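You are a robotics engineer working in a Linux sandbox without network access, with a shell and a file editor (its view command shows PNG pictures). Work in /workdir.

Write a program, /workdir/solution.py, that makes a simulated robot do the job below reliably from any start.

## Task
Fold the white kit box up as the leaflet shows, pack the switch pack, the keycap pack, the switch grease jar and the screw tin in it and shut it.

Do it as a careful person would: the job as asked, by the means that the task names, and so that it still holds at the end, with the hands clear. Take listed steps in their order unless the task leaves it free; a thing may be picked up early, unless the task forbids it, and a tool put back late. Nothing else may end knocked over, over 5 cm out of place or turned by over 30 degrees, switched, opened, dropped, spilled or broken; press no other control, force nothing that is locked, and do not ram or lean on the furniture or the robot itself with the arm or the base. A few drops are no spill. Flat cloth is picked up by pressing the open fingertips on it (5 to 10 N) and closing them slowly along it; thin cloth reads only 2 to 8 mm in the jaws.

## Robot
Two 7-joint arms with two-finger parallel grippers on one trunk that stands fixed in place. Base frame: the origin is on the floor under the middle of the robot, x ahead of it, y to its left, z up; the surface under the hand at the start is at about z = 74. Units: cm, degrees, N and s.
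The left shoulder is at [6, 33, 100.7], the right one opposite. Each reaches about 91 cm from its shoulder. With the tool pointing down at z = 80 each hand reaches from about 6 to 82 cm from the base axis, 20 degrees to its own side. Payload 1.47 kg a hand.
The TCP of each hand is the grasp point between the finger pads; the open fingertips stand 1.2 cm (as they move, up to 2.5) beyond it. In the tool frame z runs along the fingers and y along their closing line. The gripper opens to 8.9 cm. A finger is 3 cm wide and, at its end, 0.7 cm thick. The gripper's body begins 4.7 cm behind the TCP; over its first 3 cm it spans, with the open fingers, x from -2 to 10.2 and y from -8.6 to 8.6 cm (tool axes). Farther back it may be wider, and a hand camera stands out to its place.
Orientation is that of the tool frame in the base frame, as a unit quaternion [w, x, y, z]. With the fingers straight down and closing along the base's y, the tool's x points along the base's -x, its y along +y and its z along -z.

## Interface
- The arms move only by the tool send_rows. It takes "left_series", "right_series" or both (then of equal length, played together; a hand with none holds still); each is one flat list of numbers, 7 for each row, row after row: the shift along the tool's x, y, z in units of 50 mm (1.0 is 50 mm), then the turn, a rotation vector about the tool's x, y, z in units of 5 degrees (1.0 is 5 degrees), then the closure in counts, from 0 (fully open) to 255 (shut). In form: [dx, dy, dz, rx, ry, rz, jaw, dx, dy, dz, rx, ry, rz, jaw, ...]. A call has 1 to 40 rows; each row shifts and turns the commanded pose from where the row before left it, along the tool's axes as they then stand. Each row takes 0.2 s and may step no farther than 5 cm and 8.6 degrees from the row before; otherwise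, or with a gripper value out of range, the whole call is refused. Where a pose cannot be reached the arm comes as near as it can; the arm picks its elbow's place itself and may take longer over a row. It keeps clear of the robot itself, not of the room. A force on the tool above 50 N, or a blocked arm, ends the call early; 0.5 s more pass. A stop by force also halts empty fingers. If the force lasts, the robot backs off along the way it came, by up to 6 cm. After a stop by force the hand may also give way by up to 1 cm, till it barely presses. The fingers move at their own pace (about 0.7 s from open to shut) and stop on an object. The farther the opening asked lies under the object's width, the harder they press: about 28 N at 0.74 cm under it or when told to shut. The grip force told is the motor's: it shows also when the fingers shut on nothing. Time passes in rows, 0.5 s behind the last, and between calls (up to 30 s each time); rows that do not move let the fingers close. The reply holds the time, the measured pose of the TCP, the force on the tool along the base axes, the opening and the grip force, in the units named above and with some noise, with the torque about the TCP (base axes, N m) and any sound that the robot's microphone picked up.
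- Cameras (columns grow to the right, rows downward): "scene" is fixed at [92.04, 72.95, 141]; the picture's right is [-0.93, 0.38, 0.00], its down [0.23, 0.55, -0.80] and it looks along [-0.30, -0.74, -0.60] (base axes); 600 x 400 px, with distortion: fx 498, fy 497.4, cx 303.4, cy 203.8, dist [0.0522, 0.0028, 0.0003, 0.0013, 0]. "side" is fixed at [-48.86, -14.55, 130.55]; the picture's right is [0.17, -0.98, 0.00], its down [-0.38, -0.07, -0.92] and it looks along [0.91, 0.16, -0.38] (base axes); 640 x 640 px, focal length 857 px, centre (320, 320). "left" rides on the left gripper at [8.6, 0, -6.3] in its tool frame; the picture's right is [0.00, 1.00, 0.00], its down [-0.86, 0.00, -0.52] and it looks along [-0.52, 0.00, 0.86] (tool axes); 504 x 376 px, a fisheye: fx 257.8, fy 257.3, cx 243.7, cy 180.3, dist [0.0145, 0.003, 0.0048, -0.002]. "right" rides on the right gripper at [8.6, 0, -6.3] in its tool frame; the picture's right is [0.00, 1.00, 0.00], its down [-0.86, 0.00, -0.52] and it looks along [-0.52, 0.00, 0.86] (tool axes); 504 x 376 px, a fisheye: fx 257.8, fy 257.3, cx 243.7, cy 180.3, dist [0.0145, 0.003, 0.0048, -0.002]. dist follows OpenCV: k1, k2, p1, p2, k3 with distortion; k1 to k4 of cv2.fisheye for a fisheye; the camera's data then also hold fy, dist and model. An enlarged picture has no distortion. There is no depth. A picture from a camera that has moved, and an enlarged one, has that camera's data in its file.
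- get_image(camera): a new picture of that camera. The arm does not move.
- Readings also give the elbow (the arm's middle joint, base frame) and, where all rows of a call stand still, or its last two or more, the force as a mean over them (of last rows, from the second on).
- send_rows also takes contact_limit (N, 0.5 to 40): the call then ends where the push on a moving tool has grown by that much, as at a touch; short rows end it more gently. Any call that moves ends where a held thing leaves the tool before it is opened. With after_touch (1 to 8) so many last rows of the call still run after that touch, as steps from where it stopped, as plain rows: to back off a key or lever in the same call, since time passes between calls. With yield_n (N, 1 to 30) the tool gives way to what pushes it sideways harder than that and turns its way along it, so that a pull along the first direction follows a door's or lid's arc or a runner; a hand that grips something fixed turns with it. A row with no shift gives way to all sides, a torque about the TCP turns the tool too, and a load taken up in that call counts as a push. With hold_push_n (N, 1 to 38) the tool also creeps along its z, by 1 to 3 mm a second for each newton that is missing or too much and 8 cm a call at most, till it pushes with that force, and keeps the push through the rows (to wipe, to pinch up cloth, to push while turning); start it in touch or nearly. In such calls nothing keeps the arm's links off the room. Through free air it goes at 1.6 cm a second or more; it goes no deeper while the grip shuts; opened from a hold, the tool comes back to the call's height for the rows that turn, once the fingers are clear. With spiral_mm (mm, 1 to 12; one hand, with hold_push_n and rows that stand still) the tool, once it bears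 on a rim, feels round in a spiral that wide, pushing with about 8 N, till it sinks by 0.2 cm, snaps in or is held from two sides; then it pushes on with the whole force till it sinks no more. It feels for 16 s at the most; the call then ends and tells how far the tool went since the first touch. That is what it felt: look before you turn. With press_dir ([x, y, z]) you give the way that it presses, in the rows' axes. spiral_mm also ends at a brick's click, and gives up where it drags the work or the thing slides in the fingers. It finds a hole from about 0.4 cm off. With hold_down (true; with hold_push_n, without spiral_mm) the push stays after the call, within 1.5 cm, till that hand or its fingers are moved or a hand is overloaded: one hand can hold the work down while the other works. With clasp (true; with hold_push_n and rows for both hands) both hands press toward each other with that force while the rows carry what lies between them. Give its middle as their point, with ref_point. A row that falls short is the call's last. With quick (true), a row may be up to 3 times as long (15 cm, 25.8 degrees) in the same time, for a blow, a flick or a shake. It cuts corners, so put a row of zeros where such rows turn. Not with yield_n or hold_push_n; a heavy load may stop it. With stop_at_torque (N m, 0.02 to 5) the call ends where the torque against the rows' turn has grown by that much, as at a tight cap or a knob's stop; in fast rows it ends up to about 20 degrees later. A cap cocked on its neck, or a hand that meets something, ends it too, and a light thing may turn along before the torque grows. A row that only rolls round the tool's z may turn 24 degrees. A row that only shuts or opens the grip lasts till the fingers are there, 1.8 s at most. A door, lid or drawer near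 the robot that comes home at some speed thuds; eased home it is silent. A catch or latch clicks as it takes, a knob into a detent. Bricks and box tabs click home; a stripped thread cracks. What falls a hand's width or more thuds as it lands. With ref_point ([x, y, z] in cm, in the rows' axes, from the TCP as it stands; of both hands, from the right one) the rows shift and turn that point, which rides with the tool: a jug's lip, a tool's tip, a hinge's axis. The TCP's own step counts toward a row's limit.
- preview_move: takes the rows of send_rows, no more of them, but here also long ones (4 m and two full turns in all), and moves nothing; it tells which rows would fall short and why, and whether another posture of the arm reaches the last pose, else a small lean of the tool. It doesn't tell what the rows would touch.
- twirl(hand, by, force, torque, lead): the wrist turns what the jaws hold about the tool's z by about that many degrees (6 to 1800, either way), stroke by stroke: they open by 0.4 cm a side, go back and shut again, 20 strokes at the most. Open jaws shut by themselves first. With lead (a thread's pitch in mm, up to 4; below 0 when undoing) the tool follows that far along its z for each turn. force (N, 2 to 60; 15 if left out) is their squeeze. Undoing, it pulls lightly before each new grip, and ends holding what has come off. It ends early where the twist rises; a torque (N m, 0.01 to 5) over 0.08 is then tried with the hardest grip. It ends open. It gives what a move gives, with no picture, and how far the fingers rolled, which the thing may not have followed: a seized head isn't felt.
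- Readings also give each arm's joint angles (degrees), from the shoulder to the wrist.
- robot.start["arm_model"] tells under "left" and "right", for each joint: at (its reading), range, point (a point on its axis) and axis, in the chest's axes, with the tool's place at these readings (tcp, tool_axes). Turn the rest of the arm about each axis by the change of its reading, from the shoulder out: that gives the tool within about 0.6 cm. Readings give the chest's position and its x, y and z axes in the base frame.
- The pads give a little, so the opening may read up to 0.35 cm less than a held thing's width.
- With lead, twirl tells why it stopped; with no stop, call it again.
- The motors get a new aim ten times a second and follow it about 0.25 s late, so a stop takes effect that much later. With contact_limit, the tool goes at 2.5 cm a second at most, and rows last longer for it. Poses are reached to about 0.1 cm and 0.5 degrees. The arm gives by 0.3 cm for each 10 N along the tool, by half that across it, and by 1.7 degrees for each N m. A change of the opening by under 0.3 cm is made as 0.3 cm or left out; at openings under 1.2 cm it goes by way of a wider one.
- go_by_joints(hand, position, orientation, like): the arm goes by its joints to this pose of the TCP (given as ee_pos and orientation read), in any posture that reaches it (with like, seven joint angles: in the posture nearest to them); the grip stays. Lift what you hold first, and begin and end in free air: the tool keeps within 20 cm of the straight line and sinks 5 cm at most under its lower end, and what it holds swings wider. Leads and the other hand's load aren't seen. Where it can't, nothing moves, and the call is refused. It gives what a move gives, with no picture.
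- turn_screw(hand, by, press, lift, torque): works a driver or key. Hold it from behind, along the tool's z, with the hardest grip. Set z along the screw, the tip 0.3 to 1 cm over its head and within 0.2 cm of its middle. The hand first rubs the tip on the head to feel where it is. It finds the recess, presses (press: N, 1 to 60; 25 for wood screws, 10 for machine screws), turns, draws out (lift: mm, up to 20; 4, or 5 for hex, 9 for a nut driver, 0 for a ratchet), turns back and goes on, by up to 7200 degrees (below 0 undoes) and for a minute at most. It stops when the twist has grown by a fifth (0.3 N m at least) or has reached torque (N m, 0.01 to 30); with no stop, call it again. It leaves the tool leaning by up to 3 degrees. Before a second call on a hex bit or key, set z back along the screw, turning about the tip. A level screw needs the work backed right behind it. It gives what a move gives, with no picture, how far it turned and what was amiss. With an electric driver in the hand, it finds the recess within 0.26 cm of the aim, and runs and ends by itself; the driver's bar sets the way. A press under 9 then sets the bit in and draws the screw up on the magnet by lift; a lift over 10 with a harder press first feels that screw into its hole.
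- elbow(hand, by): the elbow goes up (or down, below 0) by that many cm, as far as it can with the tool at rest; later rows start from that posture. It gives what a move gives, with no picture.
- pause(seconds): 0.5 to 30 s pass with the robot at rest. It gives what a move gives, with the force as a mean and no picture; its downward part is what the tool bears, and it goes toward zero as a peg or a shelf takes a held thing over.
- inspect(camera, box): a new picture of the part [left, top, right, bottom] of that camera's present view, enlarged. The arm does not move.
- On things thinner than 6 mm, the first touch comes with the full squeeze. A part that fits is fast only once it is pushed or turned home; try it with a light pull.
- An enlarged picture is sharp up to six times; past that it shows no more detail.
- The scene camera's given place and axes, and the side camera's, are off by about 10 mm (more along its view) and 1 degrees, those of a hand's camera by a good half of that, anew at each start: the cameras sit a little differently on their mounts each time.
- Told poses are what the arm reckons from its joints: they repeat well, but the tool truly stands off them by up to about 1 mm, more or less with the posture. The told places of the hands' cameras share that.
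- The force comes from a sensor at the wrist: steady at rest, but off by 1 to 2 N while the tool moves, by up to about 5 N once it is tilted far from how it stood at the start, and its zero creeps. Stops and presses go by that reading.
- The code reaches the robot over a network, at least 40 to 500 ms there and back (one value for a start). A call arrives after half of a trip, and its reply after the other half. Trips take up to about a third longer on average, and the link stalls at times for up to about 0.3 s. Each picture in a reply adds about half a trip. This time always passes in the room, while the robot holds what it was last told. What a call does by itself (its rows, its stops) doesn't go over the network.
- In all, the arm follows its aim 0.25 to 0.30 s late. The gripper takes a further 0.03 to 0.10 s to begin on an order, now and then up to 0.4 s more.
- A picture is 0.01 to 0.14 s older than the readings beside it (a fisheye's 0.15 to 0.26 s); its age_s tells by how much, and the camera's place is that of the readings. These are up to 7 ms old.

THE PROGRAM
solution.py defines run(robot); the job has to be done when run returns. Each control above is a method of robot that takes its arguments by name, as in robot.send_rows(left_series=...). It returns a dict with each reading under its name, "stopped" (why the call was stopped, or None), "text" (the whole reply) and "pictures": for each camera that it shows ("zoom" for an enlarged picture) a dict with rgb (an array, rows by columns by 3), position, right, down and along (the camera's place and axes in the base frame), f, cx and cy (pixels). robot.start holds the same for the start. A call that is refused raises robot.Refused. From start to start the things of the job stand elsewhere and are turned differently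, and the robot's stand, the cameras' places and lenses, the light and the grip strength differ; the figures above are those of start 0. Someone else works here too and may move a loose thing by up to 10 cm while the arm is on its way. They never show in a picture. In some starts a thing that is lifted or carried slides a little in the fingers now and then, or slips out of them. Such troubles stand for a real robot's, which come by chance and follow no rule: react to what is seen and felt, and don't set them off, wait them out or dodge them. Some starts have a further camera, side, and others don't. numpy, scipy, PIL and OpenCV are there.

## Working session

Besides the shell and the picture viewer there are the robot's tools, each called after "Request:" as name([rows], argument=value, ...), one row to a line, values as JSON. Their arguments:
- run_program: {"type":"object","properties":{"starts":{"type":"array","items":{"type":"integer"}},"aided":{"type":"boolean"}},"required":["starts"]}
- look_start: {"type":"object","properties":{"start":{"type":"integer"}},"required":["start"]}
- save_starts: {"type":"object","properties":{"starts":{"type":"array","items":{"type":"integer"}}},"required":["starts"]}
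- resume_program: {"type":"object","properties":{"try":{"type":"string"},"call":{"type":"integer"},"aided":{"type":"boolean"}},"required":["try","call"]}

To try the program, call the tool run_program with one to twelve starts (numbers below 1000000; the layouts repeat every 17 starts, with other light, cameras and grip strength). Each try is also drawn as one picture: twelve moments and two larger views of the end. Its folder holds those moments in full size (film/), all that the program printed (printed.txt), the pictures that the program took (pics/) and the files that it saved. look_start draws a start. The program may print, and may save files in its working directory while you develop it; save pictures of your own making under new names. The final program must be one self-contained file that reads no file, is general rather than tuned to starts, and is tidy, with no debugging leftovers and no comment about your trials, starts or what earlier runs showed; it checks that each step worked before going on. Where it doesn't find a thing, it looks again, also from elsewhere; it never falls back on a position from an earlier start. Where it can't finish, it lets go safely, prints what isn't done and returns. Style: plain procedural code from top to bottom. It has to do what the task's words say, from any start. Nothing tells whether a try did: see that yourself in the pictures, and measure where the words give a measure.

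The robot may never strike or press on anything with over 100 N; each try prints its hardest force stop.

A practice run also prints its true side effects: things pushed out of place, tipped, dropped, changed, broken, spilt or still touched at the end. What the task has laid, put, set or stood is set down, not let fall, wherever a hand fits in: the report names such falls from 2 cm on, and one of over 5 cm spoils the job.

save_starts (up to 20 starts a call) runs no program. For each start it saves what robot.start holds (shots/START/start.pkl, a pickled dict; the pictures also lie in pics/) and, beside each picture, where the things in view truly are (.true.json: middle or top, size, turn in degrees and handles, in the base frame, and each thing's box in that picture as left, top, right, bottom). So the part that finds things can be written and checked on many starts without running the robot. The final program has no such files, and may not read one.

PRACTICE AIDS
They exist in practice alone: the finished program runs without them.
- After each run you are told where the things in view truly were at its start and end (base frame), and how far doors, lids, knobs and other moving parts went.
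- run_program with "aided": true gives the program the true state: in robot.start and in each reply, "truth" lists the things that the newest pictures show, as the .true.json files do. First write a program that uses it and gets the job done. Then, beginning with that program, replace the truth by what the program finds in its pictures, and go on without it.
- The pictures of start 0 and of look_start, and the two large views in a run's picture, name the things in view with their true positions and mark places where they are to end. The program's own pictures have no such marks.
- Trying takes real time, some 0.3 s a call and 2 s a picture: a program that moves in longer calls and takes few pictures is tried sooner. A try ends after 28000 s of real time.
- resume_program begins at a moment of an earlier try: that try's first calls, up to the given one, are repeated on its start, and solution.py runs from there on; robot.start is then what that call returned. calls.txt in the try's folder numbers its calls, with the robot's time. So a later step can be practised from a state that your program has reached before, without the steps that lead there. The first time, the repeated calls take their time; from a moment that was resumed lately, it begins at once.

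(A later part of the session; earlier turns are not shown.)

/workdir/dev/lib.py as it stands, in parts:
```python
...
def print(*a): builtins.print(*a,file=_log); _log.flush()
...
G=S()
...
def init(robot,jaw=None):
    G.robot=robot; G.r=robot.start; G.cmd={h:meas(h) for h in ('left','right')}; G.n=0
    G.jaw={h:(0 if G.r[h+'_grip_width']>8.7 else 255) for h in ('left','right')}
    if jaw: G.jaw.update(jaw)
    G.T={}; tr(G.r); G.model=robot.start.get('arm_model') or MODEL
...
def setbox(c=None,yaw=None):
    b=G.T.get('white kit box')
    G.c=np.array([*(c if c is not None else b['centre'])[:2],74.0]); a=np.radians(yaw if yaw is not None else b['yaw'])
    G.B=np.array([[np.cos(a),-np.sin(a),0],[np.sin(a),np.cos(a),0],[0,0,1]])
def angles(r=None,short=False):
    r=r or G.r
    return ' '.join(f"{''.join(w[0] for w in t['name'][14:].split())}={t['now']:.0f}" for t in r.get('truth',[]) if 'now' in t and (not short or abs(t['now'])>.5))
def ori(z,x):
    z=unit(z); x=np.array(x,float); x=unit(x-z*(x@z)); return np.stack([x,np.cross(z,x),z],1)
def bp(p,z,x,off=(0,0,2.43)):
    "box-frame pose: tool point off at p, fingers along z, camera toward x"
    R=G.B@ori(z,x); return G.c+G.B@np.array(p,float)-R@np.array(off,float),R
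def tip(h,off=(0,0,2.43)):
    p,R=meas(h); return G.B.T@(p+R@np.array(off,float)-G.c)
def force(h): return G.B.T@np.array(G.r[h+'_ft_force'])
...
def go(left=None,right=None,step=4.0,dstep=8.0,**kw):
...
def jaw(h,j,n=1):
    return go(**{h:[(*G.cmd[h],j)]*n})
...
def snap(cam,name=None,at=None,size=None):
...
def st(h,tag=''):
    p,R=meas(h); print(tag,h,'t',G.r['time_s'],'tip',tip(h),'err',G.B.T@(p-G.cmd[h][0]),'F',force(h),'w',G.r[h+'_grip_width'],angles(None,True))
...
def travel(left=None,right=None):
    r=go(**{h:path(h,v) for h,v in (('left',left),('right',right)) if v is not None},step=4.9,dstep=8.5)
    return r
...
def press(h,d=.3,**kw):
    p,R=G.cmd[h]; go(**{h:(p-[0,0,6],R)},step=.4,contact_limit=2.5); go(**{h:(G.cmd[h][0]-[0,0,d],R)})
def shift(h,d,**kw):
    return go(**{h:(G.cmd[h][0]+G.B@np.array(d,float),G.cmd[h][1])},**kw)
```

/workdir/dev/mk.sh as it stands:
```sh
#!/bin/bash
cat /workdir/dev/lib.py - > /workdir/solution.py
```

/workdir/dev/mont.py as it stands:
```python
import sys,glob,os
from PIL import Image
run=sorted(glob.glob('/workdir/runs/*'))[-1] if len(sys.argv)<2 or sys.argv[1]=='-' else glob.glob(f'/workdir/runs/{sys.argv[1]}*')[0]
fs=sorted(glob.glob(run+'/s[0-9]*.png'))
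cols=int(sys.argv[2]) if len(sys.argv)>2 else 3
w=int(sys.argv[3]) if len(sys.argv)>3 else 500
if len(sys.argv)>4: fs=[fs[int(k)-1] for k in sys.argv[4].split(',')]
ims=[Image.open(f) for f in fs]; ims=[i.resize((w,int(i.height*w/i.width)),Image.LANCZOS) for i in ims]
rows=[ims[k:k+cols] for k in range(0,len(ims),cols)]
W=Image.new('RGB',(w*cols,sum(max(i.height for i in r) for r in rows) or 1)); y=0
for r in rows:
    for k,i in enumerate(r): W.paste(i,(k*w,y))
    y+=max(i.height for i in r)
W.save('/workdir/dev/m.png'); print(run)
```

Request:
run_program(starts=[0], aided=true)

```text
start 0: the program ran to its end; ended at 73 s after 29 calls; force stops 0; side effects: parts box is still touched; picture: runs/005_start0/film.png
truly, at the start (base frame, cm): white kit box middle [52.8, -9.9, 74.1], turned -123.0 degrees; switch pack middle [75.5, 6.0, 74.9], turned 62.0 degrees; white kit box inside top [53.0, -10.0, 74.3], turned -123.0 degrees; keycap pack middle [67.8, 19.0, 74.8], turned 1.0 degrees; switch grease jar middle [58.3, 11.6, 75.0], turned -107.0 degrees; screw tin middle [72.2, 11.8, 74.8], turned -147.0 degrees; white kit box right side middle [46.0, -20.5, 74.1], turned to 0.0 degrees (shut 90.0, open 0.0); white kit box right front ear middle [38.7, -15.8, 74.1], turned to -0.0 degrees (shut 90.0, open 0.0); white kit box right back ear middle [53.2, -25.1, 74.1], turned to 0.0 degrees (shut 90.0, open 0.0); white kit box front wall middle [45.6, -5.3, 74.1], turned to -0.0 degrees (shut 90.0, open 0.0); white kit box wall top middle [43.3, -3.8, 74.1], turned to -0.0 degrees (shut 90.0, open 0.0); white kit box inner wall middle [41.0, -2.4, 74.1], turned to -0.0 degrees (shut 90.0, open 0.0); white kit box back wall middle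 [60.0, -14.6, 74.1], turned to -0.0 degrees (shut 90.0, open 0.0); white kit box left front ear middle [52.2, 5.3, 74.1], turned to -0.0 degrees (shut 90.0, open 0.0); white kit box right lid wing middle [60.9, -28.7, 74.1], turned to 0.0 degrees (shut 90.0, open 0.0); white kit box lid middle [66.8, -18.9, 74.1], turned to -0.0 degrees (shut 90.0, open 0.0)
truly, at the end (base frame, cm): white kit box middle [52.8, -10.0, 74.1], turned -123.0 degrees; switch pack middle [75.5, 6.0, 74.9], turned 62.0 degrees; white kit box inside top [53.0, -10.0, 74.3], turned -123.0 degrees; keycap pack middle [67.8, 19.0, 74.8], turned 1.0 degrees; switch grease jar middle [58.3, 11.6, 75.0], turned -107.0 degrees; screw tin middle [72.2, 11.8, 74.8], turned -147.0 degrees; white kit box right side middle [46.0, -20.5, 74.1], turned to 0.0 degrees (shut 90.0, open 0.0); white kit box front wall middle [45.6, -5.3, 74.1], turned to 0.0 degrees (shut 90.0, open 0.0); white kit box back wall middle [60.0, -14.6, 74.1], turned to 0.0 degrees (shut 90.0, open 0.0); white kit box left side middle [59.6, 0.6, 74.2], turned to 0.0 degrees (shut 90.0, open 0.0); white kit box right front ear middle [38.7, -15.8, 74.2], turned to 0.0 degrees (shut 90.0, open 0.0); white kit box right back ear middle [53.2, -25.1, 74.2], turned to 0.0 degrees (shut 90.0, open 0.0); white kit box wall top middle [43.3, -3.8, 74.1], turned to -0.0 degrees (shut 90.0, open 0.0); white kit box left front ear middle [52.2, 5.3, 74.2], turned to -0.0 degrees (shut 90.0, open 0.0); white kit box left back ear middle [66.8, -4.0, 74.2], turned to 0.0 degrees (shut 90.0, open 0.0); white kit box inner wall middle [41.0, -2.4, 74.1], turned to -0.0 degrees (shut 90.0, open 0.0)
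truly, parts that move: white kit box right side turns from 90 (shut) to 0 (open) degrees: 0 at the start, 0 to 0 on the way, 0 at the end; white kit box right front ear turns from 90 (shut) to 0 (open) degrees: -0 at the start, -0 to -0 on the way, 0 at the end; white kit box right back ear turns from 90 (shut) to 0 (open) degrees: 0 at the start, 0 to 0 on the way, 0 at the end; white kit box front wall turns from 90 (shut) to 0 (open) degrees: -0 at the start, -0 to -0 on the way, 0 at the end; white kit box wall top turns from 90 (shut) to 0 (open) degrees: -0 at the start, -0 to -0 on the way, -0 at the end; white kit box inner wall turns from 90 (shut) to 0 (open) degrees: -0 at the start, -0 to -0 on the way, -0 at the end; white kit box back wall turns from 90 (shut) to 0 (open) degrees: -0 at the start, -0 to -0 on the way, 0 at the end; white kit box left front ear turns from 90 (shut) to 0 (open) degrees: -0 at the start, -0 to -0 on the way, -0 at the end
```

```bash
cd /workdir; python3 dev/mont.py - 4 400; cut -c1-150 runs/005*/log.txt
```

```text
/workdir/runs/005_start0
 left t 12.8 tip [-2.02 -0.06 15.01] err [-0.02 -0.05  0.01] F [-0.05  0.08  0.1 ] w 0.0 
   >> ["stopped in row 5 (left hand): the force on the tool changed by as much as was asked; the commanded pose now lies on the row's line"]
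 left t 16.6 tip [-2.01  0.08  0.89] err [-0.01  0.08  0.37] F [-0.72 -2.01  5.8 ] w 0.0 
 right t 19.0 tip [16.53  0.04  0.15] err [0.04 0.03 0.07] F [-0.11 -0.19  0.2 ] w 0.0 
   >> ["stopped in row 12 (right hand): the force on the tool changed by as much as was asked; the commanded pose now lies on the row's li"]
 right t 22.1 tip [15.47  0.01  0.27] err [-0.    0.    0.19] F [-1.05  0.16  1.6 ] w 0.0 
snap 1 touch rs=-0 fw=0 rbe=0 rfe=0 bw=0 ls=0 wt=-0 lfe=0 lbe=0 iw=-0
0 right t 23.7 tip [15.52 -0.01  0.18] err [ 0.17 -0.01  0.1 ] F [1.2  0.18 3.  ] w 0.0 
3 right t 24.9 tip [15.43 -0.06  0.28] err [ 0.09 -0.06  0.06] F [ 0.05 -0.08  0.1 ] w 0.0 
6 right t 26.1 tip [15.38 -0.04  0.41] err [ 0.06 -0.04  0.04] F [-0.03 -0.14 -0.1 ] w 0.0 
10 right t 27.3 tip [15.31 -0.04  0.61] err [ 0.03 -0.04  0.05] F [-0.11 -0.19  0.  ] w 0.0 
15 right t 28.5 tip [15.19  0.03  0.83] err [0.   0.03 0.04] F [-0.03 -0.14  0.  ] w 0.0 
20 right t 29.8 tip [15.09  0.02  1.05] err [0.02 0.02 0.04] F [ 0.19 -0.11  0.1 ] w 0.0 
snap 2 20 rs=-0 fw=0 rbe=0 rfe=0 bw=0 ls=0 wt=-0 lfe=0 lbe=0 iw=-0
30 right t 31.5 tip [14.83  0.04  1.48] err [0.09 0.04 0.07] F [ 0.05 -0.08 -0.1 ] w 0.0 
45 right t 33.2 tip [14.09  0.02  1.92] err [0.08 0.02 0.05] F [ 0.11 -0.17  0.2 ] w 0.0 
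60 right t 35.0 tip [13.06 -0.    2.18] err [-0.01 -0.    0.06] F [ 0.11 -0.17  0.2 ] w 0.0 
snap 3 60 rs=0 fw=0 rbe=0 rfe=0 bw=0 ls=0 wt=-0 lfe=-0 lbe=0 iw=-0
75 right t 37.2 tip [12.03  0.    2.14] err [0.05 0.   0.06] F [ 0.02 -0.22 -0.1 ] w 0.0 
90 right t 39.2 tip [10.84 -0.02  1.77] err [ 0.03 -0.02  0.03] F [-0.03 -0.14  0.2 ] w 0.0 
snap 4 90 rs=0 fw=0 rbe=0 rfe=0 bw=0 ls=0 wt=-0 lfe=-0 lbe=0 iw=-0
 right t 41.6 tip [17.05 -0.04  4.01] err [ 0.06 -0.03  0.01] F [-0.22 -0.02  0.  ] w 0.0 
 right t 52.2 tip [17.01 -0.02  4.02] err [ 0.01 -0.02  0.02] F [-0.17 -0.11  0.1 ] w 0.0 
 right t 62.8 tip [17.01 -0.03  4.02] err [ 0.02 -0.03  0.02] F [-0.17 -0.11  0.1 ] w 0.0 
 right t 73.4 tip [17.01 -0.02  4.02] err [ 0.01 -0.02  0.02] F [-0.14  0.03  0.2 ] w 0.0 
```

```bash
cd /workdir; cat >> dev/lib.py <<'E'
def tipz(w): return 1.2+np.sqrt(5.5**2-(3.5465-(8.89-w)/2)**2)-4.2039
def sd(a): return np.sin(np.radians(a))
def cd(a): return np.cos(np.radians(a))
E
dev/mk.sh <<'E'
def run(robot):
    init(robot); setbox(yaw=-122.8)
    D=(0,0,-1)
    for j in (32,64,96,128,160,192,224,240,0):
        jaw('right',j); print(j,G.r['right_grip_width'])
    go(left=[(*G.cmd['left'],255)])
    zl=(0.35,0.2,-0.92)
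    travel(left=bp((-4,0,15),zl,(-1,-0.5,0)))
    go(left=bp((-4,0,2),zl,(-1,-0.5,0))); press('left',.5); st('left')
    tl=8; z=(-sd(tl),0,-cd(tl)); x=(0,-1,0)
    R=ori(z,x); off=(0,4.445*np.sign(R[0,1]),1.2)
    def P(u,h): return bp((u,0,h),z,x,off)
    def s(tag): print(tag,'pad',tip('right',off),'cmd',G.B.T@(G.cmd['right'][0]+G.cmd['right'][1]@np.array(off)-G.c),'F',force('right'),angles(None,True))
    travel(right=P(16,5)); go(right=P(16,1)); press('right',0); s('table')
    h0=tip('right',off)[2]+.04
    go(right=[P(15.4,h0)]*2,step=.3); s('near')
    for u in (15.2,15.1,15.0,14.9,14.8,14.7):
        go(right=[P(u,h0)]*2); s(u)
    snap('side','touch',(12,0,3),18)
    L=4.85-.3
    for a in (3,6,10,15,20,30):
        go(right=[P(10.15+L*cd(a),h0+L*sd(a))]*2,step=.3); s(a)
    snap('side','30',(12,0,3),18)
    go(right=P(17,3),step=1); s('off')
E
```

```text
(no output)
```

Request:
run_program(starts=[0], aided=true)

```text
start 0: the program ran to its end; ended at 46 s after 35 calls; force stops 0; side effects: parts box is still touched; picture: runs/006_start0/film.png
truly, at the start (base frame, cm): white kit box middle [52.8, -9.9, 74.1], turned -123.0 degrees; switch pack middle [75.5, 6.0, 74.9], turned 62.0 degrees; white kit box inside top [53.0, -10.0, 74.3], turned -123.0 degrees; keycap pack middle [67.8, 19.0, 74.8], turned 1.0 degrees; switch grease jar middle [58.3, 11.6, 75.0], turned -107.0 degrees; screw tin middle [72.2, 11.8, 74.8], turned -147.0 degrees; white kit box right side middle [46.0, -20.5, 74.1], turned to 0.0 degrees (shut 90.0, open 0.0); white kit box right front ear middle [38.7, -15.8, 74.1], turned to -0.0 degrees (shut 90.0, open 0.0); white kit box right back ear middle [53.2, -25.1, 74.1], turned to 0.0 degrees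 (shut 90.0, open 0.0); white kit box front wall middle [45.6, -5.3, 74.1], turned to -0.0 degrees (shut 90.0, open 0.0); white kit box wall top middle [43.3, -3.8, 74.1], turned to -0.0 degrees (shut 90.0, open 0.0); white kit box inner wall middle [41.0, -2.4, 74.1], turned to -0.0 degrees (shut 90.0, open 0.0); white kit box back wall middle [60.0, -14.6, 74.1], turned to -0.0 degrees (shut 90.0, open 0.0); white kit box left front ear middle [52.2, 5.3, 74.1], turned to -0.0 degrees (shut 90.0, open 0.0); white kit box right lid wing middle [60.9, -28.7, 74.1], turned to 0.0 degrees (shut 90.0, open 0.0); white kit box lid middle [66.8, -18.9, 74.1], turned to -0.0 degrees (shut 90.0, open 0.0)
truly, at the end (base frame, cm): white kit box middle [53.0, -9.8, 74.1], turned -123.0 degrees; switch pack middle [75.5, 6.0, 74.9], turned 62.0 degrees; white kit box inside top [53.1, -9.9, 74.3], turned -123.0 degrees; keycap pack middle [67.8, 19.0, 74.8], turned 1.0 degrees; switch grease jar middle [58.3, 11.6, 75.0], turned -107.0 degrees; screw tin middle [72.2, 11.8, 74.8], turned -147.0 degrees; white kit box right side middle [46.2, -20.4, 74.2], turned to 0.3 degrees (shut 90.0, open 0.0); white kit box left side middle [59.7, 0.8, 74.2], turned to 0.0 degrees (shut 90.0, open 0.0); white kit box front wall middle [45.7, -5.2, 74.2], turned to 0.0 degrees (shut 90.0, open 0.0); white kit box right front ear middle [38.8, -15.7, 74.2], turned to 0.0 degrees (shut 90.0, open 0.0); white kit box right back ear middle [53.4, -25.0, 74.2], turned to 0.0 degrees (shut 90.0, open 0.0); white kit box back wall middle [60.2, -14.4, 74.1], turned to 0.0 degrees (shut 90.0, open 0.0); white kit box left front ear middle [52.4, 5.5, 74.2], turned to 0.0 degrees (shut 90.0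, open 0.0); white kit box wall top middle [43.4, -3.7, 74.2], turned to -0.0 degrees (shut 90.0, open 0.0); white kit box left back ear middle [66.9, -3.8, 74.2], turned to 0.0 degrees (shut 90.0, open 0.0); white kit box inner wall middle [41.2, -2.3, 74.2], turned to -0.0 degrees (shut 90.0, open 0.0)
truly, parts that move: white kit box right side turns from 90 (shut) to 0 (open) degrees: 0 at the start, 0 to 0.3 on the way, 0.3 at the end; white kit box right front ear turns from 90 (shut) to 0 (open) degrees: -0 at the start, -0 to -0 on the way, 0 at the end; white kit box right back ear turns from 90 (shut) to 0 (open) degrees: 0 at the start, 0 to 0 on the way, 0 at the end; white kit box front wall turns from 90 (shut) to 0 (open) degrees: -0 at the start, -0 to -0 on the way, 0 at the end; white kit box wall top turns from 90 (shut) to 0 (open) degrees: -0 at the start, -0 to -0 on the way, -0 at the end; white kit box inner wall turns from 90 (shut) to 0 (open) degrees: -0 at the start, -0 to -0 on the way, -0 at the end; white kit box back wall turns from 90 (shut) to 0 (open) degrees: -0 at the start, -0 to -0 on the way, 0 at the end; white kit box left front ear turns from 90 (shut) to 0 (open) degrees: -0 at the start, -0 to -0 on the way, 0 at the end
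```

```bash
cd /workdir; python3 dev/mont.py - 2 500; cut -c1-150 runs/006*/log.txt
```

```text
/workdir/runs/006_start0
32 7.81
64 6.7
96 5.62
128 4.39
160 3.28
192 2.2
224 1.08
240 0.61
0 8.89
   >> ["stopped in row 5 (left hand): the force on the tool changed by as much as was asked; the commanded pose now lies on the row's line"]
 left t 24.5 tip [-3.88  0.01  0.92] err [0.11 0.01 0.47] F [ 0.78 -3.06  7.7 ] w 0.0 
   >> ["stopped in row 4 (right hand): the force on the tool changed by as much as was asked; the commanded pose now lies on the row's lin"]
table pad [16.02  0.04  0.07] cmd [16.    0.    0.09] F [ 0.55 -0.48  0.7 ] 
near pad [15.43 -0.    0.1 ] cmd [15.4  -0.    0.11] F [-0.25 -0.16  0.3 ] 
15.2 pad [15.27  0.03  0.11] cmd [15.2   0.    0.11] F [-0.17 -0.11  0.1 ] 
15.1 pad [15.17  0.    0.09] cmd [15.1  -0.    0.11] F [0.  0.  0.1] 
15.0 pad [15.04  0.01  0.1 ] cmd [15.   -0.    0.11] F [ 0.05 -0.08  0.2 ] 
14.9 pad [14.95 -0.02  0.11] cmd [14.9   0.    0.11] F [ 0.41 -0.09  0.1 ] 
14.8 pad [14.83  0.08  0.11] cmd [14.8   0.    0.11] F [ 0.94 -0.35  0.3 ] 
14.7 pad [14.74  0.04  0.1 ] cmd [14.7   0.    0.11] F [ 1.08 -0.38  0.3 ] 
snap 1 touch rs=-0 ls=0 rbe=0 rfe=0 fw=0 bw=-0 lfe=0 wt=-0 lbe=0 iw=-0
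3 pad [14.75  0.05  0.33] cmd [14.69  0.    0.35] F [ 0.02 -0.22  0.2 ] 
6 pad [14.77  0.04  0.5 ] cmd [14.68 -0.    0.58] F [ 0.08 -0.31  0.2 ] 
10 pad [14.63  0.01  0.84] cmd [14.63  0.    0.9 ] F [-0.06 -0.28  0.  ] 
15 pad [14.63  0.02  1.26] cmd [14.54  0.    1.28] F [-0.11 -0.19  0.1 ] 
20 pad [14.52  0.05  1.62] cmd [14.43 -0.    1.66] F [-0.14 -0.33  0.1 ] 
30 pad [14.14  0.03  2.38] cmd [14.09  0.    2.38] F [-0.03 -0.14  0.  ] 
snap 2 30 rs=0 ls=0 fw=0 rfe=0 rbe=0 bw=0 lfe=0 wt=-0 lbe=0 iw=-0
off pad [17.08 -0.03  2.94] cmd [17.  0.  3.] F [-0.31 -0.44  0.3 ] 
```

```bash
cd /workdir; dev/mk.sh <<'E'
def bx():
    b=G.T['white kit box']; return G.B.T@(np.array(b['centre'])-G.c), b['yaw']
def run(robot):
    init(robot); setbox(yaw=-122.8)
    D=(0,0,-1)
    go(left=[(*G.cmd['left'],160)])
    zl=(0.4,0,-0.92)
    travel(left=bp((-4,0,15),zl,(-1,0,0)))
    go(left=bp((-4,0,2),zl,(-1,0,0))); press('left',.6); st('left'); print(bx())
    x=(0,-1,0)
    for tl,inn,up in ((8,.5,.5),(2,.5,.5),(2,.6,.3),(15,.5,.5),(-4,.5,.5)):
        z=(-sd(tl),0,-cd(tl)); 
        R=ori(z,x); off=(0,4.445*np.sign(R[0,1]),1.2)
        v0=0
        if tl<5: 
            x=(0,-1,0); z=(-sd(tl),0,-cd(tl))
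        def P(u,h): return bp((u,v0,h),z,x,off)
        def s(tag): print(tl,tag,'pad',tip('right',off),'F',force('right'),force('left'),angles(None,True),bx())
        if tl<0: break
        travel(right=P(16,3)); go(right=P(16,1)); press('right',0); s('table')
        h0=tip('right',off)[2]+.0
        e=15+bx()[0][0]
        go(right=[P(e+.2,h0)]*2,step=.3); s('near')
        L=4.85-inn
        W=[P(e-.15,h0),P(e-inn,h0+up)]+[P(e-4.85+L*cd(a),h0+L*sd(a)) for a in (12,20,30)]
        go(right=W,step=.3); s('30')
        snap('side','30',(12,0,3),18)
        if G.T['right side']['now']>10: break
        go(right=P(17,3),step=1); s('off')
E
```

```text
(no output)
```

Request:
run_program(starts=[0], aided=true)

```text
start 0: the program ran to its end; ended at 58 s after 37 calls; force stops 0; side effects: parts box is still touched; picture: runs/007_start0/film.png
truly, at the start (base frame, cm): white kit box middle [52.8, -9.9, 74.1], turned -123.0 degrees; switch pack middle [75.5, 6.0, 74.9], turned 62.0 degrees; white kit box inside top [53.0, -10.0, 74.3], turned -123.0 degrees; keycap pack middle [67.8, 19.0, 74.8], turned 1.0 degrees; switch grease jar middle [58.3, 11.6, 75.0], turned -107.0 degrees; screw tin middle [72.2, 11.8, 74.8], turned -147.0 degrees; white kit box right side middle [46.0, -20.5, 74.1], turned to 0.0 degrees (shut 90.0, open 0.0); white kit box right front ear middle [38.7, -15.8, 74.1], turned to -0.0 degrees (shut 90.0, open 0.0); white kit box right back ear middle [53.2, -25.1, 74.1], turned to 0.0 degrees (shut 90.0, open 0.0); white kit box front wall middle [45.6, -5.3, 74.1], turned to -0.0 degrees (shut 90.0, open 0.0); white kit box wall top middle [43.3, -3.8, 74.1], turned to -0.0 degrees (shut 90.0, open 0.0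); white kit box inner wall middle [41.0, -2.4, 74.1], turned to -0.0 degrees (shut 90.0, open 0.0); white kit box back wall middle [60.0, -14.6, 74.1], turned to -0.0 degrees (shut 90.0, open 0.0); white kit box left front ear middle [52.2, 5.3, 74.1], turned to -0.0 degrees (shut 90.0, open 0.0); white kit box right lid wing middle [60.9, -28.7, 74.1], turned to 0.0 degrees (shut 90.0, open 0.0); white kit box lid middle [66.8, -18.9, 74.1], turned to -0.0 degrees (shut 90.0, open 0.0)
truly, at the end (base frame, cm): white kit box middle [53.1, -9.6, 74.1], turned -123.0 degrees; switch pack middle [75.5, 6.0, 74.9], turned 62.0 degrees; white kit box inside top [53.3, -9.7, 74.3], turned -123.0 degrees; keycap pack middle [67.8, 19.0, 74.8], turned 1.0 degrees; switch grease jar middle [58.3, 11.6, 75.0], turned -107.0 degrees; screw tin middle [72.2, 11.8, 74.8], turned -147.0 degrees; white kit box right side middle [46.3, -20.1, 74.2], turned to 0.1 degrees (shut 90.0, open 0.0); white kit box left side middle [60.0, 1.0, 74.2], turned to 0.0 degrees (shut 90.0, open 0.0); white kit box right back ear middle [53.5, -24.7, 74.2], turned to 0.0 degrees (shut 90.0, open 0.0); white kit box back wall middle [60.3, -14.2, 74.1], turned to -0.0 degrees (shut 90.0, open 0.0); white kit box right front ear middle [39.0, -15.3, 74.2], turned to -0.0 degrees (shut 90.0, open 0.0); white kit box front wall middle [45.9, -4.9, 74.2], turned to 0.0 degrees (shut 90.0, open 0.0); white kit box left back ear middle [67.1, -3.7, 74.2], turned to 0.0 degrees (shut 90.0, open 0.0); white kit box left front ear middle [52.6, 5.7, 74.2], turned to 0.0 degrees (shut 90.0, open 0.0); white kit box wall top middle [43.6, -3.4, 74.2], turned to -0.0 degrees (shut 90.0, open 0.0); white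 kit box inner wall middle [41.4, -2.0, 74.2], turned to -0.0 degrees (shut 90.0, open 0.0)
truly, parts that move: white kit box right side turns from 90 (shut) to 0 (open) degrees: 0 at the start, 0 to 0.2 on the way, 0.1 at the end; white kit box right front ear turns from 90 (shut) to 0 (open) degrees: -0 at the start, -0 to -0 on the way, -0 at the end; white kit box right back ear turns from 90 (shut) to 0 (open) degrees: 0 at the start, 0 to 0 on the way, 0 at the end; white kit box front wall turns from 90 (shut) to 0 (open) degrees: -0 at the start, -0 to -0 on the way, 0 at the end; white kit box wall top turns from 90 (shut) to 0 (open) degrees: -0 at the start, -0 to -0 on the way, -0 at the end; white kit box inner wall turns from 90 (shut) to 0 (open) degrees: -0 at the start, -0 to -0 on the way, -0 at the end; white kit box back wall turns from 90 (shut) to 0 (open) degrees: -0 at the start, -0 to -0 on the way, -0 at the end; white kit box left front ear turns from 90 (shut) to 0 (open) degrees: -0 at the start, -0 to -0 on the way, 0 at the end
```

```bash
cd /workdir; python3 dev/mont.py - 2 500; grep -v '>>' runs/007*/log.txt | cut -c1-170
```

```text
/workdir/runs/007_start0
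 left t 13.8 tip [-3.97  0.13  0.93] err [0.03 0.13 0.56] F [ 0.05 -3.77  9.  ] w 3.31 
(array([0. , 0. , 0.1]), -123.0)
8 table pad [16.01  0.01  0.08] F [-0.44 -0.05  0.9 ] [-0.06 -0.28  1.3 ]  (array([0.08, 0.05, 0.1 ]), -123.0)
8 near pad [15.29 -0.03  0.09] F [ 0.02 -0.22  0.8 ] [-0.22 -0.02  1.1 ]  (array([0.08, 0.05, 0.1 ]), -123.0)
8 30 pad [13.94 -0.03  2.24] F [ 0.08 -0.31  0.  ] [-0.45 -0.41  1.6 ]  (array([0. , 0. , 0.1]), -123.0)
snap 1 30 rs=0 ls=0 rbe=0 rfe=-0 bw=0 fw=0 lbe=0 lfe=0 wt=-0 iw=-0
8 off pad [17.04 -0.02  2.92] F [-0.03 -0.14  0.1 ] [-0.28 -0.3   1.6 ]  (array([0. , 0. , 0.1]), -123.0)
2 table pad [15.99  0.01  0.04] F [-0.22  0.34  0.7 ] [-0.17 -0.11  0.4 ]  (array([0. , 0. , 0.1]), -123.0)
2 near pad [15.17  0.03  0.04] F [-0.22 -0.02  0.4 ] [-0.05  0.08  0.3 ]  (array([0. , 0. , 0.1]), -123.0)
2 30 pad [13.95  0.01  2.14] F [-0.03 -0.14  0.1 ] [-0.02  0.22  0.4 ]  (array([-0.14,  0.03,  0.1 ]), -123.0)
snap 2 30 rs=0 ls=0 rbe=0 rfe=-0 bw=0 fw=0 lbe=0 lfe=0 wt=-0 iw=-0
2 off pad [16.97 -0.05  2.96] F [ 0.25 -0.2   0.1 ] [-0.16  0.25  0.2 ]  (array([-0.14,  0.03,  0.1 ]), -123.0)
2 table pad [16.02 -0.04  0.03] F [-0.04 -0.5   0.5 ] [-0.11  0.17  0.4 ]  (array([-0.14,  0.03,  0.1 ]), -123.0)
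2 near pad [15.13  0.06  0.04] F [-0.17 -0.11  0.4 ] [-0.05  0.08  0.3 ]  (array([-0.19,  0.11,  0.2 ]), -123.0)
2 30 pad [13.74 -0.04  2.06] F [-0.14 -0.33  0.1 ] [0.03 0.14 0.3 ]  (array([-0.41,  0.09,  0.1 ]), -123.0)
snap 3 30 rs=0 ls=0 rbe=0 rfe=-0 bw=0 fw=0 lbe=0 lfe=0 wt=-0 iw=-0
2 off pad [17.03 -0.06  2.91] F [0.08 0.05 0.  ] [-0.3   0.28  0.2 ]  (array([-0.41,  0.09,  0.1 ]), -123.0)
15 table pad [16.07  0.06  0.15] F [-0.26 -0.52  0.7 ] [-0.44  0.31  0.3 ]  (array([-0.41,  0.09,  0.1 ]), -123.0)
15 near pad [14.81  0.03  0.14] F [ 0.05 -0.08  0.2 ] [-0.16  0.25  0.1 ]  (array([-0.41,  0.09,  0.1 ]), -123.0)
15 30 pad [13.53 -0.    2.34] F [ 0.08 -0.31  0.1 ] [-0.14  0.03  0.4 ]  (array([-0.41,  0.09,  0.1 ]), -123.0)
snap 4 30 rs=0 ls=0 rbe=0 bw=-0 rfe=-0 fw=0 lbe=0 lfe=0 wt=-0 iw=-0
15 off pad [17.   -0.04  2.99] F [-0.11 -0.19  0.2 ] [-0.22 -0.02  0.6 ]  (array([-0.41,  0.09,  0.1 ]), -123.0)
```

```bash
cd /workdir; cat >> dev/lib.py <<'E'
def bx():
    b=G.T['white kit box']; return G.B.T@(np.array(b['centre'])-G.c), b['yaw']
def hold(h,n):
    R=G.cmd[h][1]; go(**{h:[G.cmd[h]]*4},hold_push_n=n,hold_down=True,press_dir=[float(x) for x in R.T@[0,0,-1.]])
E
dev/mk.sh <<'E'
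def run(robot):
    init(robot); setbox(yaw=-122.8)
    D=(0,0,-1)
    go(left=[(*G.cmd['left'],160)])
    zl=(0.4,0,-0.92)
    travel(left=bp((-4,0,15),zl,(-1,0,0)))
    go(left=bp((-4,0,2),zl,(-1,0,0))); press('left',.4); st('left'); print(bx())
    for k in range(2):
        go(left=[G.cmd['left']],right=(G.cmd['right'][0]+[0,0,1],G.cmd['right'][1])); st('left','both')
    hold('left',12); st('left','hold')
    x=(0,-1,0)
    for tl,inn,up in ((8,.5,.5),(2,.5,.5),(2,.6,.3),(15,.5,.5)):
        z=(-sd(tl),0,-cd(tl)); 
        R=ori(z,x); off=(0,4.445*np.sign(R[0,1]),1.2)
        v0=0
        def P(u,h): return bp((u,v0,h),z,x,off)
        def s(tag): print(tl,tag,'pad',tip('right',off),'F',force('right'),force('left'),angles(None,True),bx())
        travel(right=P(16,3)); go(right=P(16,1)); press('right',0); s('table')
        h0=tip('right',off)[2]+.0
        e=15+bx()[0][0]
        go(right=[P(e+.2,h0)]*2,step=.3); s('near')
        L=4.85-inn
        W=[P(e-.15,h0),P(e-inn,h0+up)]+[P(e-4.85+L*cd(a),h0+L*sd(a)) for a in (12,20,30)]
        go(right=W,step=.3); s('30')
        snap('side','30',(12,0,3),18)
        if G.T['right side']['now']>10: break
        go(right=P(17,3),step=1); s('off')
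E
```

```text
(no output)
```

Request:
run_program(starts=[0], aided=true)

```text
start 0: the program ran to its end; ended at 48 s after 31 calls; force stops 0; side effects: parts box is still touched; parts box right side is still touched; picture: runs/008_start0/film.png
truly, at the start (base frame, cm): white kit box middle [52.8, -9.9, 74.1], turned -123.0 degrees; switch pack middle [75.5, 6.0, 74.9], turned 62.0 degrees; white kit box inside top [53.0, -10.0, 74.3], turned -123.0 degrees; keycap pack middle [67.8, 19.0, 74.8], turned 1.0 degrees; switch grease jar middle [58.3, 11.6, 75.0], turned -107.0 degrees; screw tin middle [72.2, 11.8, 74.8], turned -147.0 degrees; white kit box right side middle [46.0, -20.5, 74.1], turned to 0.0 degrees (shut 90.0, open 0.0); white kit box right front ear middle [38.7, -15.8, 74.1], turned to -0.0 degrees (shut 90.0, open 0.0); white kit box right back ear middle [53.2, -25.1, 74.1], turned to 0.0 degrees (shut 90.0, open 0.0); white kit box front wall middle [45.6, -5.3, 74.1], turned to -0.0 degrees (shut 90.0, open 0.0); white kit box wall top middle [43.3, -3.8, 74.1], turned to -0.0 degrees (shut 90.0, open 0.0); white kit box inner wall middle [41.0, -2.4, 74.1], turned to -0.0 degrees (shut 90.0, open 0.0); white kit box back wall middle [60.0, -14.6, 74.1], turned to -0.0 degrees (shut 90.0, open 0.0); white kit box left front ear middle [52.2, 5.3, 74.1], turned to -0.0 degrees (shut 90.0, open 0.0); white kit box right lid wing middle [60.9, -28.7, 74.1], turned to 0.0 degrees (shut 90.0, open 0.0); white kit box lid middle [66.8, -18.9, 74.1], turned to -0.0 degrees (shut 90.0, open 0.0)
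truly, at the end (base frame, cm): white kit box middle [53.0, -9.9, 74.1], turned -123.0 degrees; switch pack middle [75.5, 6.0, 74.9], turned 62.0 degrees; white kit box inside top [53.1, -10.0, 74.3], turned -123.0 degrees; keycap pack middle [67.8, 19.0, 74.8], turned 1.0 degrees; switch grease jar middle [58.3, 11.6, 75.0], turned -107.0 degrees; screw tin middle [72.2, 11.8, 74.8], turned -147.0 degrees; white kit box right side middle [46.3, -20.3, 75.0], turned to 21.9 degrees (shut 90.0, open 0.0); white kit box left side middle [59.8, 0.7, 74.2], turned to 0.1 degrees (shut 90.0, open 0.0); white kit box right front ear middle [38.9, -15.6, 75.0], turned to 0.0 degrees (shut 90.0, open 0.0); white kit box right back ear middle [53.5, -24.9, 75.0], turned to 0.0 degrees (shut 90.0, open 0.0); white kit box back wall middle [60.2, -14.5, 74.1], turned to 0.0 degrees (shut 90.0, open 0.0); white kit box front wall middle [45.7, -5.2, 74.2], turned to 0.0 degrees (shut 90.0, open 0.0); white kit box left back ear middle [66.9, -3.9, 74.2], turned to 0.1 degrees (shut 90.0, open 0.0); white kit box left front ear middle [52.4, 5.4, 74.2], turned to 0.0 degrees (shut 90.0, open 0.0); white kit box wall top middle [43.4, -3.8, 74.2], turned to -0.0 degrees (shut 90.0, open 0.0); white kit box inner wall middle [41.2, -2.3, 74.2], turned to -0.0 degrees (shut 90.0, open 0.0)
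truly, parts that move: white kit box right side turns from 90 (shut) to 0 (open) degrees: 0 at the start, 0 to 21.9 on the way, 21.9 at the end; white kit box right front ear turns from 90 (shut) to 0 (open) degrees: -0 at the start, -0 to -0 on the way, 0 at the end; white kit box right back ear turns from 90 (shut) to 0 (open) degrees: 0 at the start, 0 to 0 on the way, 0 at the end; white kit box front wall turns from 90 (shut) to 0 (open) degrees: -0 at the start, -0 to -0 on the way, 0 at the end; white kit box wall top turns from 90 (shut) to 0 (open) degrees: -0 at the start, -0 to -0 on the way, -0 at the end; white kit box inner wall turns from 90 (shut) to 0 (open) degrees: -0 at the start, -0 to -0 on the way, -0 at the end; white kit box back wall turns from 90 (shut) to 0 (open) degrees: -0 at the start, -0 to -0 on the way, 0 at the end; white kit box left front ear turns from 90 (shut) to 0 (open) degrees: -0 at the start, -0 to -0 on the way, 0 at the end
```

```bash
cd /workdir; python3 dev/mont.py - 2 500; grep -v 'stopped in row' runs/008*/log.txt | cut -c1-170
```

```text
/workdir/runs/008_start0
 left t 14.0 tip [-4.04  0.09  0.95] err [-0.04  0.1   0.37] F [ 0.04 -2.47  6.2 ] w 3.31 
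(array([0. , 0. , 0.1]), -123.0)
both left t 14.8 tip [-4.03  0.1   0.95] err [-0.04  0.11  0.37] F [-0.03 -2.16  6.2 ] w 3.31 
both left t 15.6 tip [-4.03  0.1   0.95] err [-0.04  0.11  0.37] F [-0.01 -2.39  6.1 ] w 3.31 
hold left t 17.0 tip [-4.04  0.12  0.91] err [0. 0. 0.] F [-0.13 -4.6  12.5 ] w 3.35 
8 table pad [16.04 -0.03  0.1 ] F [-0.22 -0.02  0.4 ] [-0.07 -4.33 12.4 ]  (array([0.08, 0.05, 0.1 ]), -123.0)
8 near pad [15.28 -0.04  0.11] F [0.73 0.35 1.4 ] [ 0.02 -4.27 12.4 ]  (array([0.08, 0.05, 0.1 ]), -123.0)
8 30 pad [13.96  0.01  2.24] F [ 0.14 -0.03  0.  ] [ 0.05 -4.13 12.6 ] rs=1 (array([0.08, 0.05, 0.1 ]), -123.0)
snap 1 30 rs=1 ls=0 rbe=0 rfe=-0 bw=0 fw=0 lbe=0 lfe=0 wt=-0 iw=-0
8 off pad [16.99 -0.03  2.97] F [-0.22 -0.02  0.1 ] [-0.34 -4.27 12.3 ] rs=1 (array([0.08, 0.05, 0.1 ]), -123.0)
2 table pad [15.99 -0.06  0.05] F [0.53 0.46 1.1 ] [-0.06 -3.97 12.4 ] rs=1 (array([0.08, 0.05, 0.1 ]), -123.0)
2 near pad [15.29 -0.02  0.04] F [-0.36  0.01  0.4 ] [-0.15 -4.02 12.3 ] rs=1 (array([0.08, 0.05, 0.1 ]), -123.0)
2 30 pad [14.08 -0.02  2.22] F [ 0.   0.  -0.1] [-0.14 -3.66 12.1 ]  (array([0.03, 0.14, 0.1 ]), -123.0)
snap 2 30 rs=0 ls=0 rfe=0 rbe=0 bw=0 fw=0 lbe=0 lfe=0 wt=-0 iw=-0
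2 off pad [17.08 -0.08  2.96] F [ 0.11 -0.17  0.1 ] [-0.03 -3.47 12.2 ]  (array([0.03, 0.14, 0.1 ]), -123.0)
2 table pad [16.03 -0.02  0.04] F [-0.03 -0.14  0.4 ] [-0.19 -3.21 12.3 ]  (array([0.03, 0.14, 0.1 ]), -123.0)
2 near pad [15.29 -0.01  0.03] F [1.2  0.54 2.1 ] [-0.22 -3.35 12.  ]  (array([0.03, 0.14, 0.1 ]), -123.0)
2 30 pad [14.39 -0.02  1.92] F [ 6.57 -0.05 -0.7 ] [-1.14 -1.92 11.5 ] rs=22 (array([-0.11,  0.17,  0.1 ]), -123.0)
snap 3 30 rs=22 ls=0 rfe=0 rbe=0 bw=0 fw=0 lbe=0 lfe=0 wt=-0 iw=-0
```

```bash
cd /workdir; dev/mk.sh <<'E'
def run(robot):
    init(robot,dict(left=160)); setbox(c=(53.0,-9.9),yaw=-122.8)
    D=(0,0,-1); x=(0,-1,0)
    st('right')
    shift('right',(2.5,0,0),step=.5); st('right','released')
    G.r=robot.pause(seconds=5); st('right','5s')
    tl=2; z=(-sd(tl),0,-cd(tl)); off=(0,4.445*np.sign(ori(z,x)[0,1]),1.2)
    def P(u,h): return bp((u,0,h),z,x,off)
    go(right=P(16,.3),step=.5)
    for u in (15,14.6,14.2,13.8,13.4,13):
        go(right=[P(u,.3)]*3,step=.3); st('right',u)
    go(right=P(17,.5),step=1); st('right','released')
    go(right=P(17,7)); jaw('right',255); go(right=bp((17,0,7),D,x)); go(right=bp((17,0,1),D,x))
    def Q(a):
        # blade touching the outer face at angle a
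        if a<=90: return bp((10.15+(4.85*cd(a)+.15*sd(a))+.66,0,min(2.5,4.85*sd(a)-1.5)),D,x)
        h=3.0; return bp((10.15+.15/sd(a)+(h-.15)*cd(a)/sd(a)+.6,0,h),D,x)
    for seq in ((50,60),(70,80,90),(100,110),(115,120),(125,130)):
        for a in seq:
            go(right=[Q(a)]*3,step=.4); st('right',a)
        go(right=Q(45),step=1); st('right','released')
        G.r=robot.pause(seconds=5); st('right','5s')
    for k in range(3):
        G.r=robot.pause(seconds=30); st('right','30s')
    snap('side','',(8,0,3),24)
E
```

```text
(no output)
```

Request:
resume_program(try="008_start0", call=31, aided=true)

```text
start 0: the program ran to its end; ended at 223 s after 39 calls; force stops 0; side effects: parts box is still touched; picture: runs/009_start0/film.png
truly, at the start (base frame, cm): white kit box middle [52.8, -9.9, 74.1], turned -123.0 degrees; switch pack middle [75.5, 6.0, 74.9], turned 62.0 degrees; white kit box inside top [53.0, -10.0, 74.3], turned -123.0 degrees; keycap pack middle [67.8, 19.0, 74.8], turned 1.0 degrees; switch grease jar middle [58.3, 11.6, 75.0], turned -107.0 degrees; screw tin middle [72.2, 11.8, 74.8], turned -147.0 degrees; white kit box right side middle [46.0, -20.5, 74.1], turned to 0.0 degrees (shut 90.0, open 0.0); white kit box right front ear middle [38.7, -15.8, 74.1], turned to -0.0 degrees (shut 90.0, open 0.0); white kit box right back ear middle [53.2, -25.1, 74.1], turned to 0.0 degrees (shut 90.0, open 0.0); white kit box front wall middle [45.6, -5.3, 74.1], turned to -0.0 degrees (shut 90.0, open 0.0); white kit box wall top middle [43.3, -3.8, 74.1], turned to -0.0 degrees (shut 90.0, open 0.0); white kit box inner wall middle [41.0, -2.4, 74.1], turned to -0.0 degrees (shut 90.0, open 0.0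); white kit box back wall middle [60.0, -14.6, 74.1], turned to -0.0 degrees (shut 90.0, open 0.0); white kit box left front ear middle [52.2, 5.3, 74.1], turned to -0.0 degrees (shut 90.0, open 0.0); white kit box right lid wing middle [60.9, -28.7, 74.1], turned to 0.0 degrees (shut 90.0, open 0.0); white kit box lid middle [66.8, -18.9, 74.1], turned to -0.0 degrees (shut 90.0, open 0.0)
truly, at the end (base frame, cm): white kit box middle [53.1, -9.9, 74.1], turned -123.0 degrees; switch pack middle [75.5, 6.0, 74.9], turned 62.0 degrees; white kit box inside top [53.2, -10.0, 74.3], turned -123.0 degrees; keycap pack middle [67.8, 19.0, 74.8], turned 1.0 degrees; switch grease jar middle [58.3, 11.6, 75.0], turned -107.0 degrees; screw tin middle [72.2, 11.8, 74.8], turned -147.0 degrees; white kit box right side middle [46.3, -20.5, 74.3], turned to 4.3 degrees (shut 90.0, open 0.0); white kit box left side middle [59.8, 0.7, 74.2], turned to 0.1 degrees (shut 90.0, open 0.0); white kit box right back ear middle [53.5, -25.0, 74.3], turned to 0.0 degrees (shut 90.0, open 0.0); white kit box right front ear middle [38.9, -15.7, 74.3], turned to -0.0 degrees (shut 90.0, open 0.0); white kit box back wall middle [60.3, -14.5, 74.1], turned to 0.0 degrees (shut 90.0, open 0.0); white kit box front wall middle [45.8, -5.3, 74.1], turned to 0.0 degrees (shut 90.0, open 0.0); white kit box left back ear middle [67.0, -3.9, 74.2], turned to 0.1 degrees (shut 90.0, open 0.0); white kit box left front ear middle [52.5, 5.4, 74.2], turned to -0.0 degrees (shut 90.0, open 0.0); white kit box wall top middle [43.5, -3.8, 74.2], turned to -0.0 degrees (shut 90.0, open 0.0); white kit box inner wall middle [41.3, -2.3, 74.2], turned to -0.0 degrees (shut 90.0, open 0.0)
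truly, parts that move: white kit box right side turns from 90 (shut) to 0 (open) degrees: 0 at the start, 0 to 21.9 on the way, 4.3 at the end; white kit box right front ear turns from 90 (shut) to 0 (open) degrees: -0 at the start, -0 to -0 on the way, -0 at the end; white kit box right back ear turns from 90 (shut) to 0 (open) degrees: 0 at the start, 0 to 0 on the way, 0 at the end; white kit box front wall turns from 90 (shut) to 0 (open) degrees: -0 at the start, -0 to -0 on the way, 0 at the end; white kit box wall top turns from 90 (shut) to 0 (open) degrees: -0 at the start, -0 to -0 on the way, -0 at the end; white kit box inner wall turns from 90 (shut) to 0 (open) degrees: -0 at the start, -0 to -0 on the way, -0 at the end; white kit box back wall turns from 90 (shut) to 0 (open) degrees: -0 at the start, -0 to -0 on the way, 0 at the end; white kit box left front ear turns from 90 (shut) to 0 (open) degrees: -0 at the start, -0 to -0 on the way, -0 at the end
```

```bash
cd /workdir; python3 dev/mont.py - 2 500; grep -v 'stopped in row' runs/009*/log.txt | cut -c1-170 | sed 's/err \[[^]]*\]//'
```

```text
/workdir/runs/009_start0
 right t 48.3 tip [10.02 -0.17  0.81]  F [ 6.71 -0.08 -0.7 ] w 8.89 rs=22
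released right t 49.9 tip [12.08 -0.22  0.99]  F [-0.06 -0.28  0.1 ] w 8.89 rs=4
5s right t 55.5 tip [11.99 -0.18  0.97]  F [-0.01 -0.36  0.2 ] w 8.89 rs=4
15 right t 58.7 tip [10.38 -0.01 -0.66]  F [ 6.28 -1.07  1.2 ] w 8.89 rs=4
14.6 right t 60.1 tip [10.32  0.01 -0.73]  F [10.14 -0.6   1.7 ] w 8.93 rs=3
14.2 right t 61.5 tip [ 9.17 -0.02 -0.51]  F [-0.39 -0.13  0.9 ] w 8.89 rs=3
13.8 right t 63.0 tip [ 8.78 -0.04 -0.56]  F [ 0.38 -0.23  0.9 ] w 8.89 rs=2
13.4 right t 64.3 tip [ 8.48 -0.01 -0.52]  F [ 0.1  -0.53  0.6 ] w 8.89 rs=3
13 right t 65.8 tip [ 7.99 -0.02 -0.52]  F [-0.5  -0.33  0.8 ] w 8.89 rs=4
released right t 67.4 tip [12.02 -0.07 -0.37]  F [-0.01 -0.36 -0.1 ] w 8.89 rs=4
50 right t 74.5 tip [13.62 -0.03  2.4 ]  F [-0.05  0.08  0.3 ] w 0.0 rs=4
60 right t 75.9 tip [12.93 -0.05  2.63]  F [0.  0.  0.2] w 0.0 rs=4
released right t 77.0 tip [13.87 -0.06  2.09]  F [0.06 0.28 0.2 ] w 0.0 rs=4
5s right t 82.5 tip [13.87 -0.06  2.09]  F [0.08 0.05 0.3 ] w 0.0 rs=4
70 right t 84.5 tip [12.12 -0.01  2.6 ]  F [0.22 0.02 0.1 ] w 0.0 rs=4
80 right t 86.2 tip [11.27 -0.06  2.65]  F [0.25 0.16 0.2 ] w 0.0 rs=4
90 right t 87.8 tip [10.48 -0.01  2.59]  F [ 0.28 -0.06  0.1 ] w 0.0 rs=4
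released right t 89.2 tip [13.87 -0.    2.1 ]  F [-0.05  0.08  0.1 ] w 0.0 rs=4
5s right t 94.8 tip [13.86 -0.01  2.09]  F [-0.14  0.03  0.  ] w 0.0 rs=4
100 right t 98.0 tip [ 9.91 -0.02  3.2 ]  F [0.25 0.16 0.1 ] w 0.0 rs=4
110 right t 99.4 tip [9.42 0.01 3.22]  F [0.17 0.11 0.2 ] w 0.0 rs=4
released right t 101.1 tip [13.87 -0.05  2.12]  F [0.17 0.11 0.2 ] w 0.0 rs=4
5s right t 106.7 tip [13.83 -0.05  2.13]  F [-0.05  0.08  0.2 ] w 0.0 rs=4
115 right t 110.3 tip [ 9.09 -0.02  3.22]  F [-0.02  0.22  0.1 ] w 0.0 rs=4
120 right t 111.5 tip [ 8.69 -0.04  3.15]  F [-0.11  0.17  0.1 ] w 0.0 rs=4
released right t 113.3 tip [13.71 -0.01  2.12]  F [0.17 0.11 0.  ] w 0.0 rs=4
5s right t 118.9 tip [13.7  -0.02  2.1 ]  F [0.25 0.16 0.  ] w 0.0 rs=4
125 right t 122.8 tip [ 8.33 -0.03  3.23]  F [0.11 0.19 0.1 ] w 0.0 rs=4
130 right t 124.0 tip [ 7.88 -0.03  3.27]  F [0.2  0.25 0.1 ] w 0.0 rs=4
released right t 125.8 tip [13.72  0.01  2.11]  F [0.28 0.3  0.1 ] w 0.0 rs=4
5s right t 131.4 tip [13.68 -0.01  2.11]  F [0.17 0.11 0.1 ] w 0.0 rs=4
30s right t 162.0 tip [13.69 -0.    2.11]  F [0.28 0.3  0.1 ] w 0.0 rs=4
30s right t 192.6 tip [13.68 -0.01  2.11]  F [0.22 0.02 0.2 ] w 0.0 rs=4
30s right t 223.2 tip [13.69 -0.    2.11]  F [0.34 0.22 0.  ] w 0.0 rs=4
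snap 1  rs=4 ls=0 rbe=0 rfe=-0 bw=0 fw=0 lbe=0 lfe=-0 wt=-0 iw=-0
```

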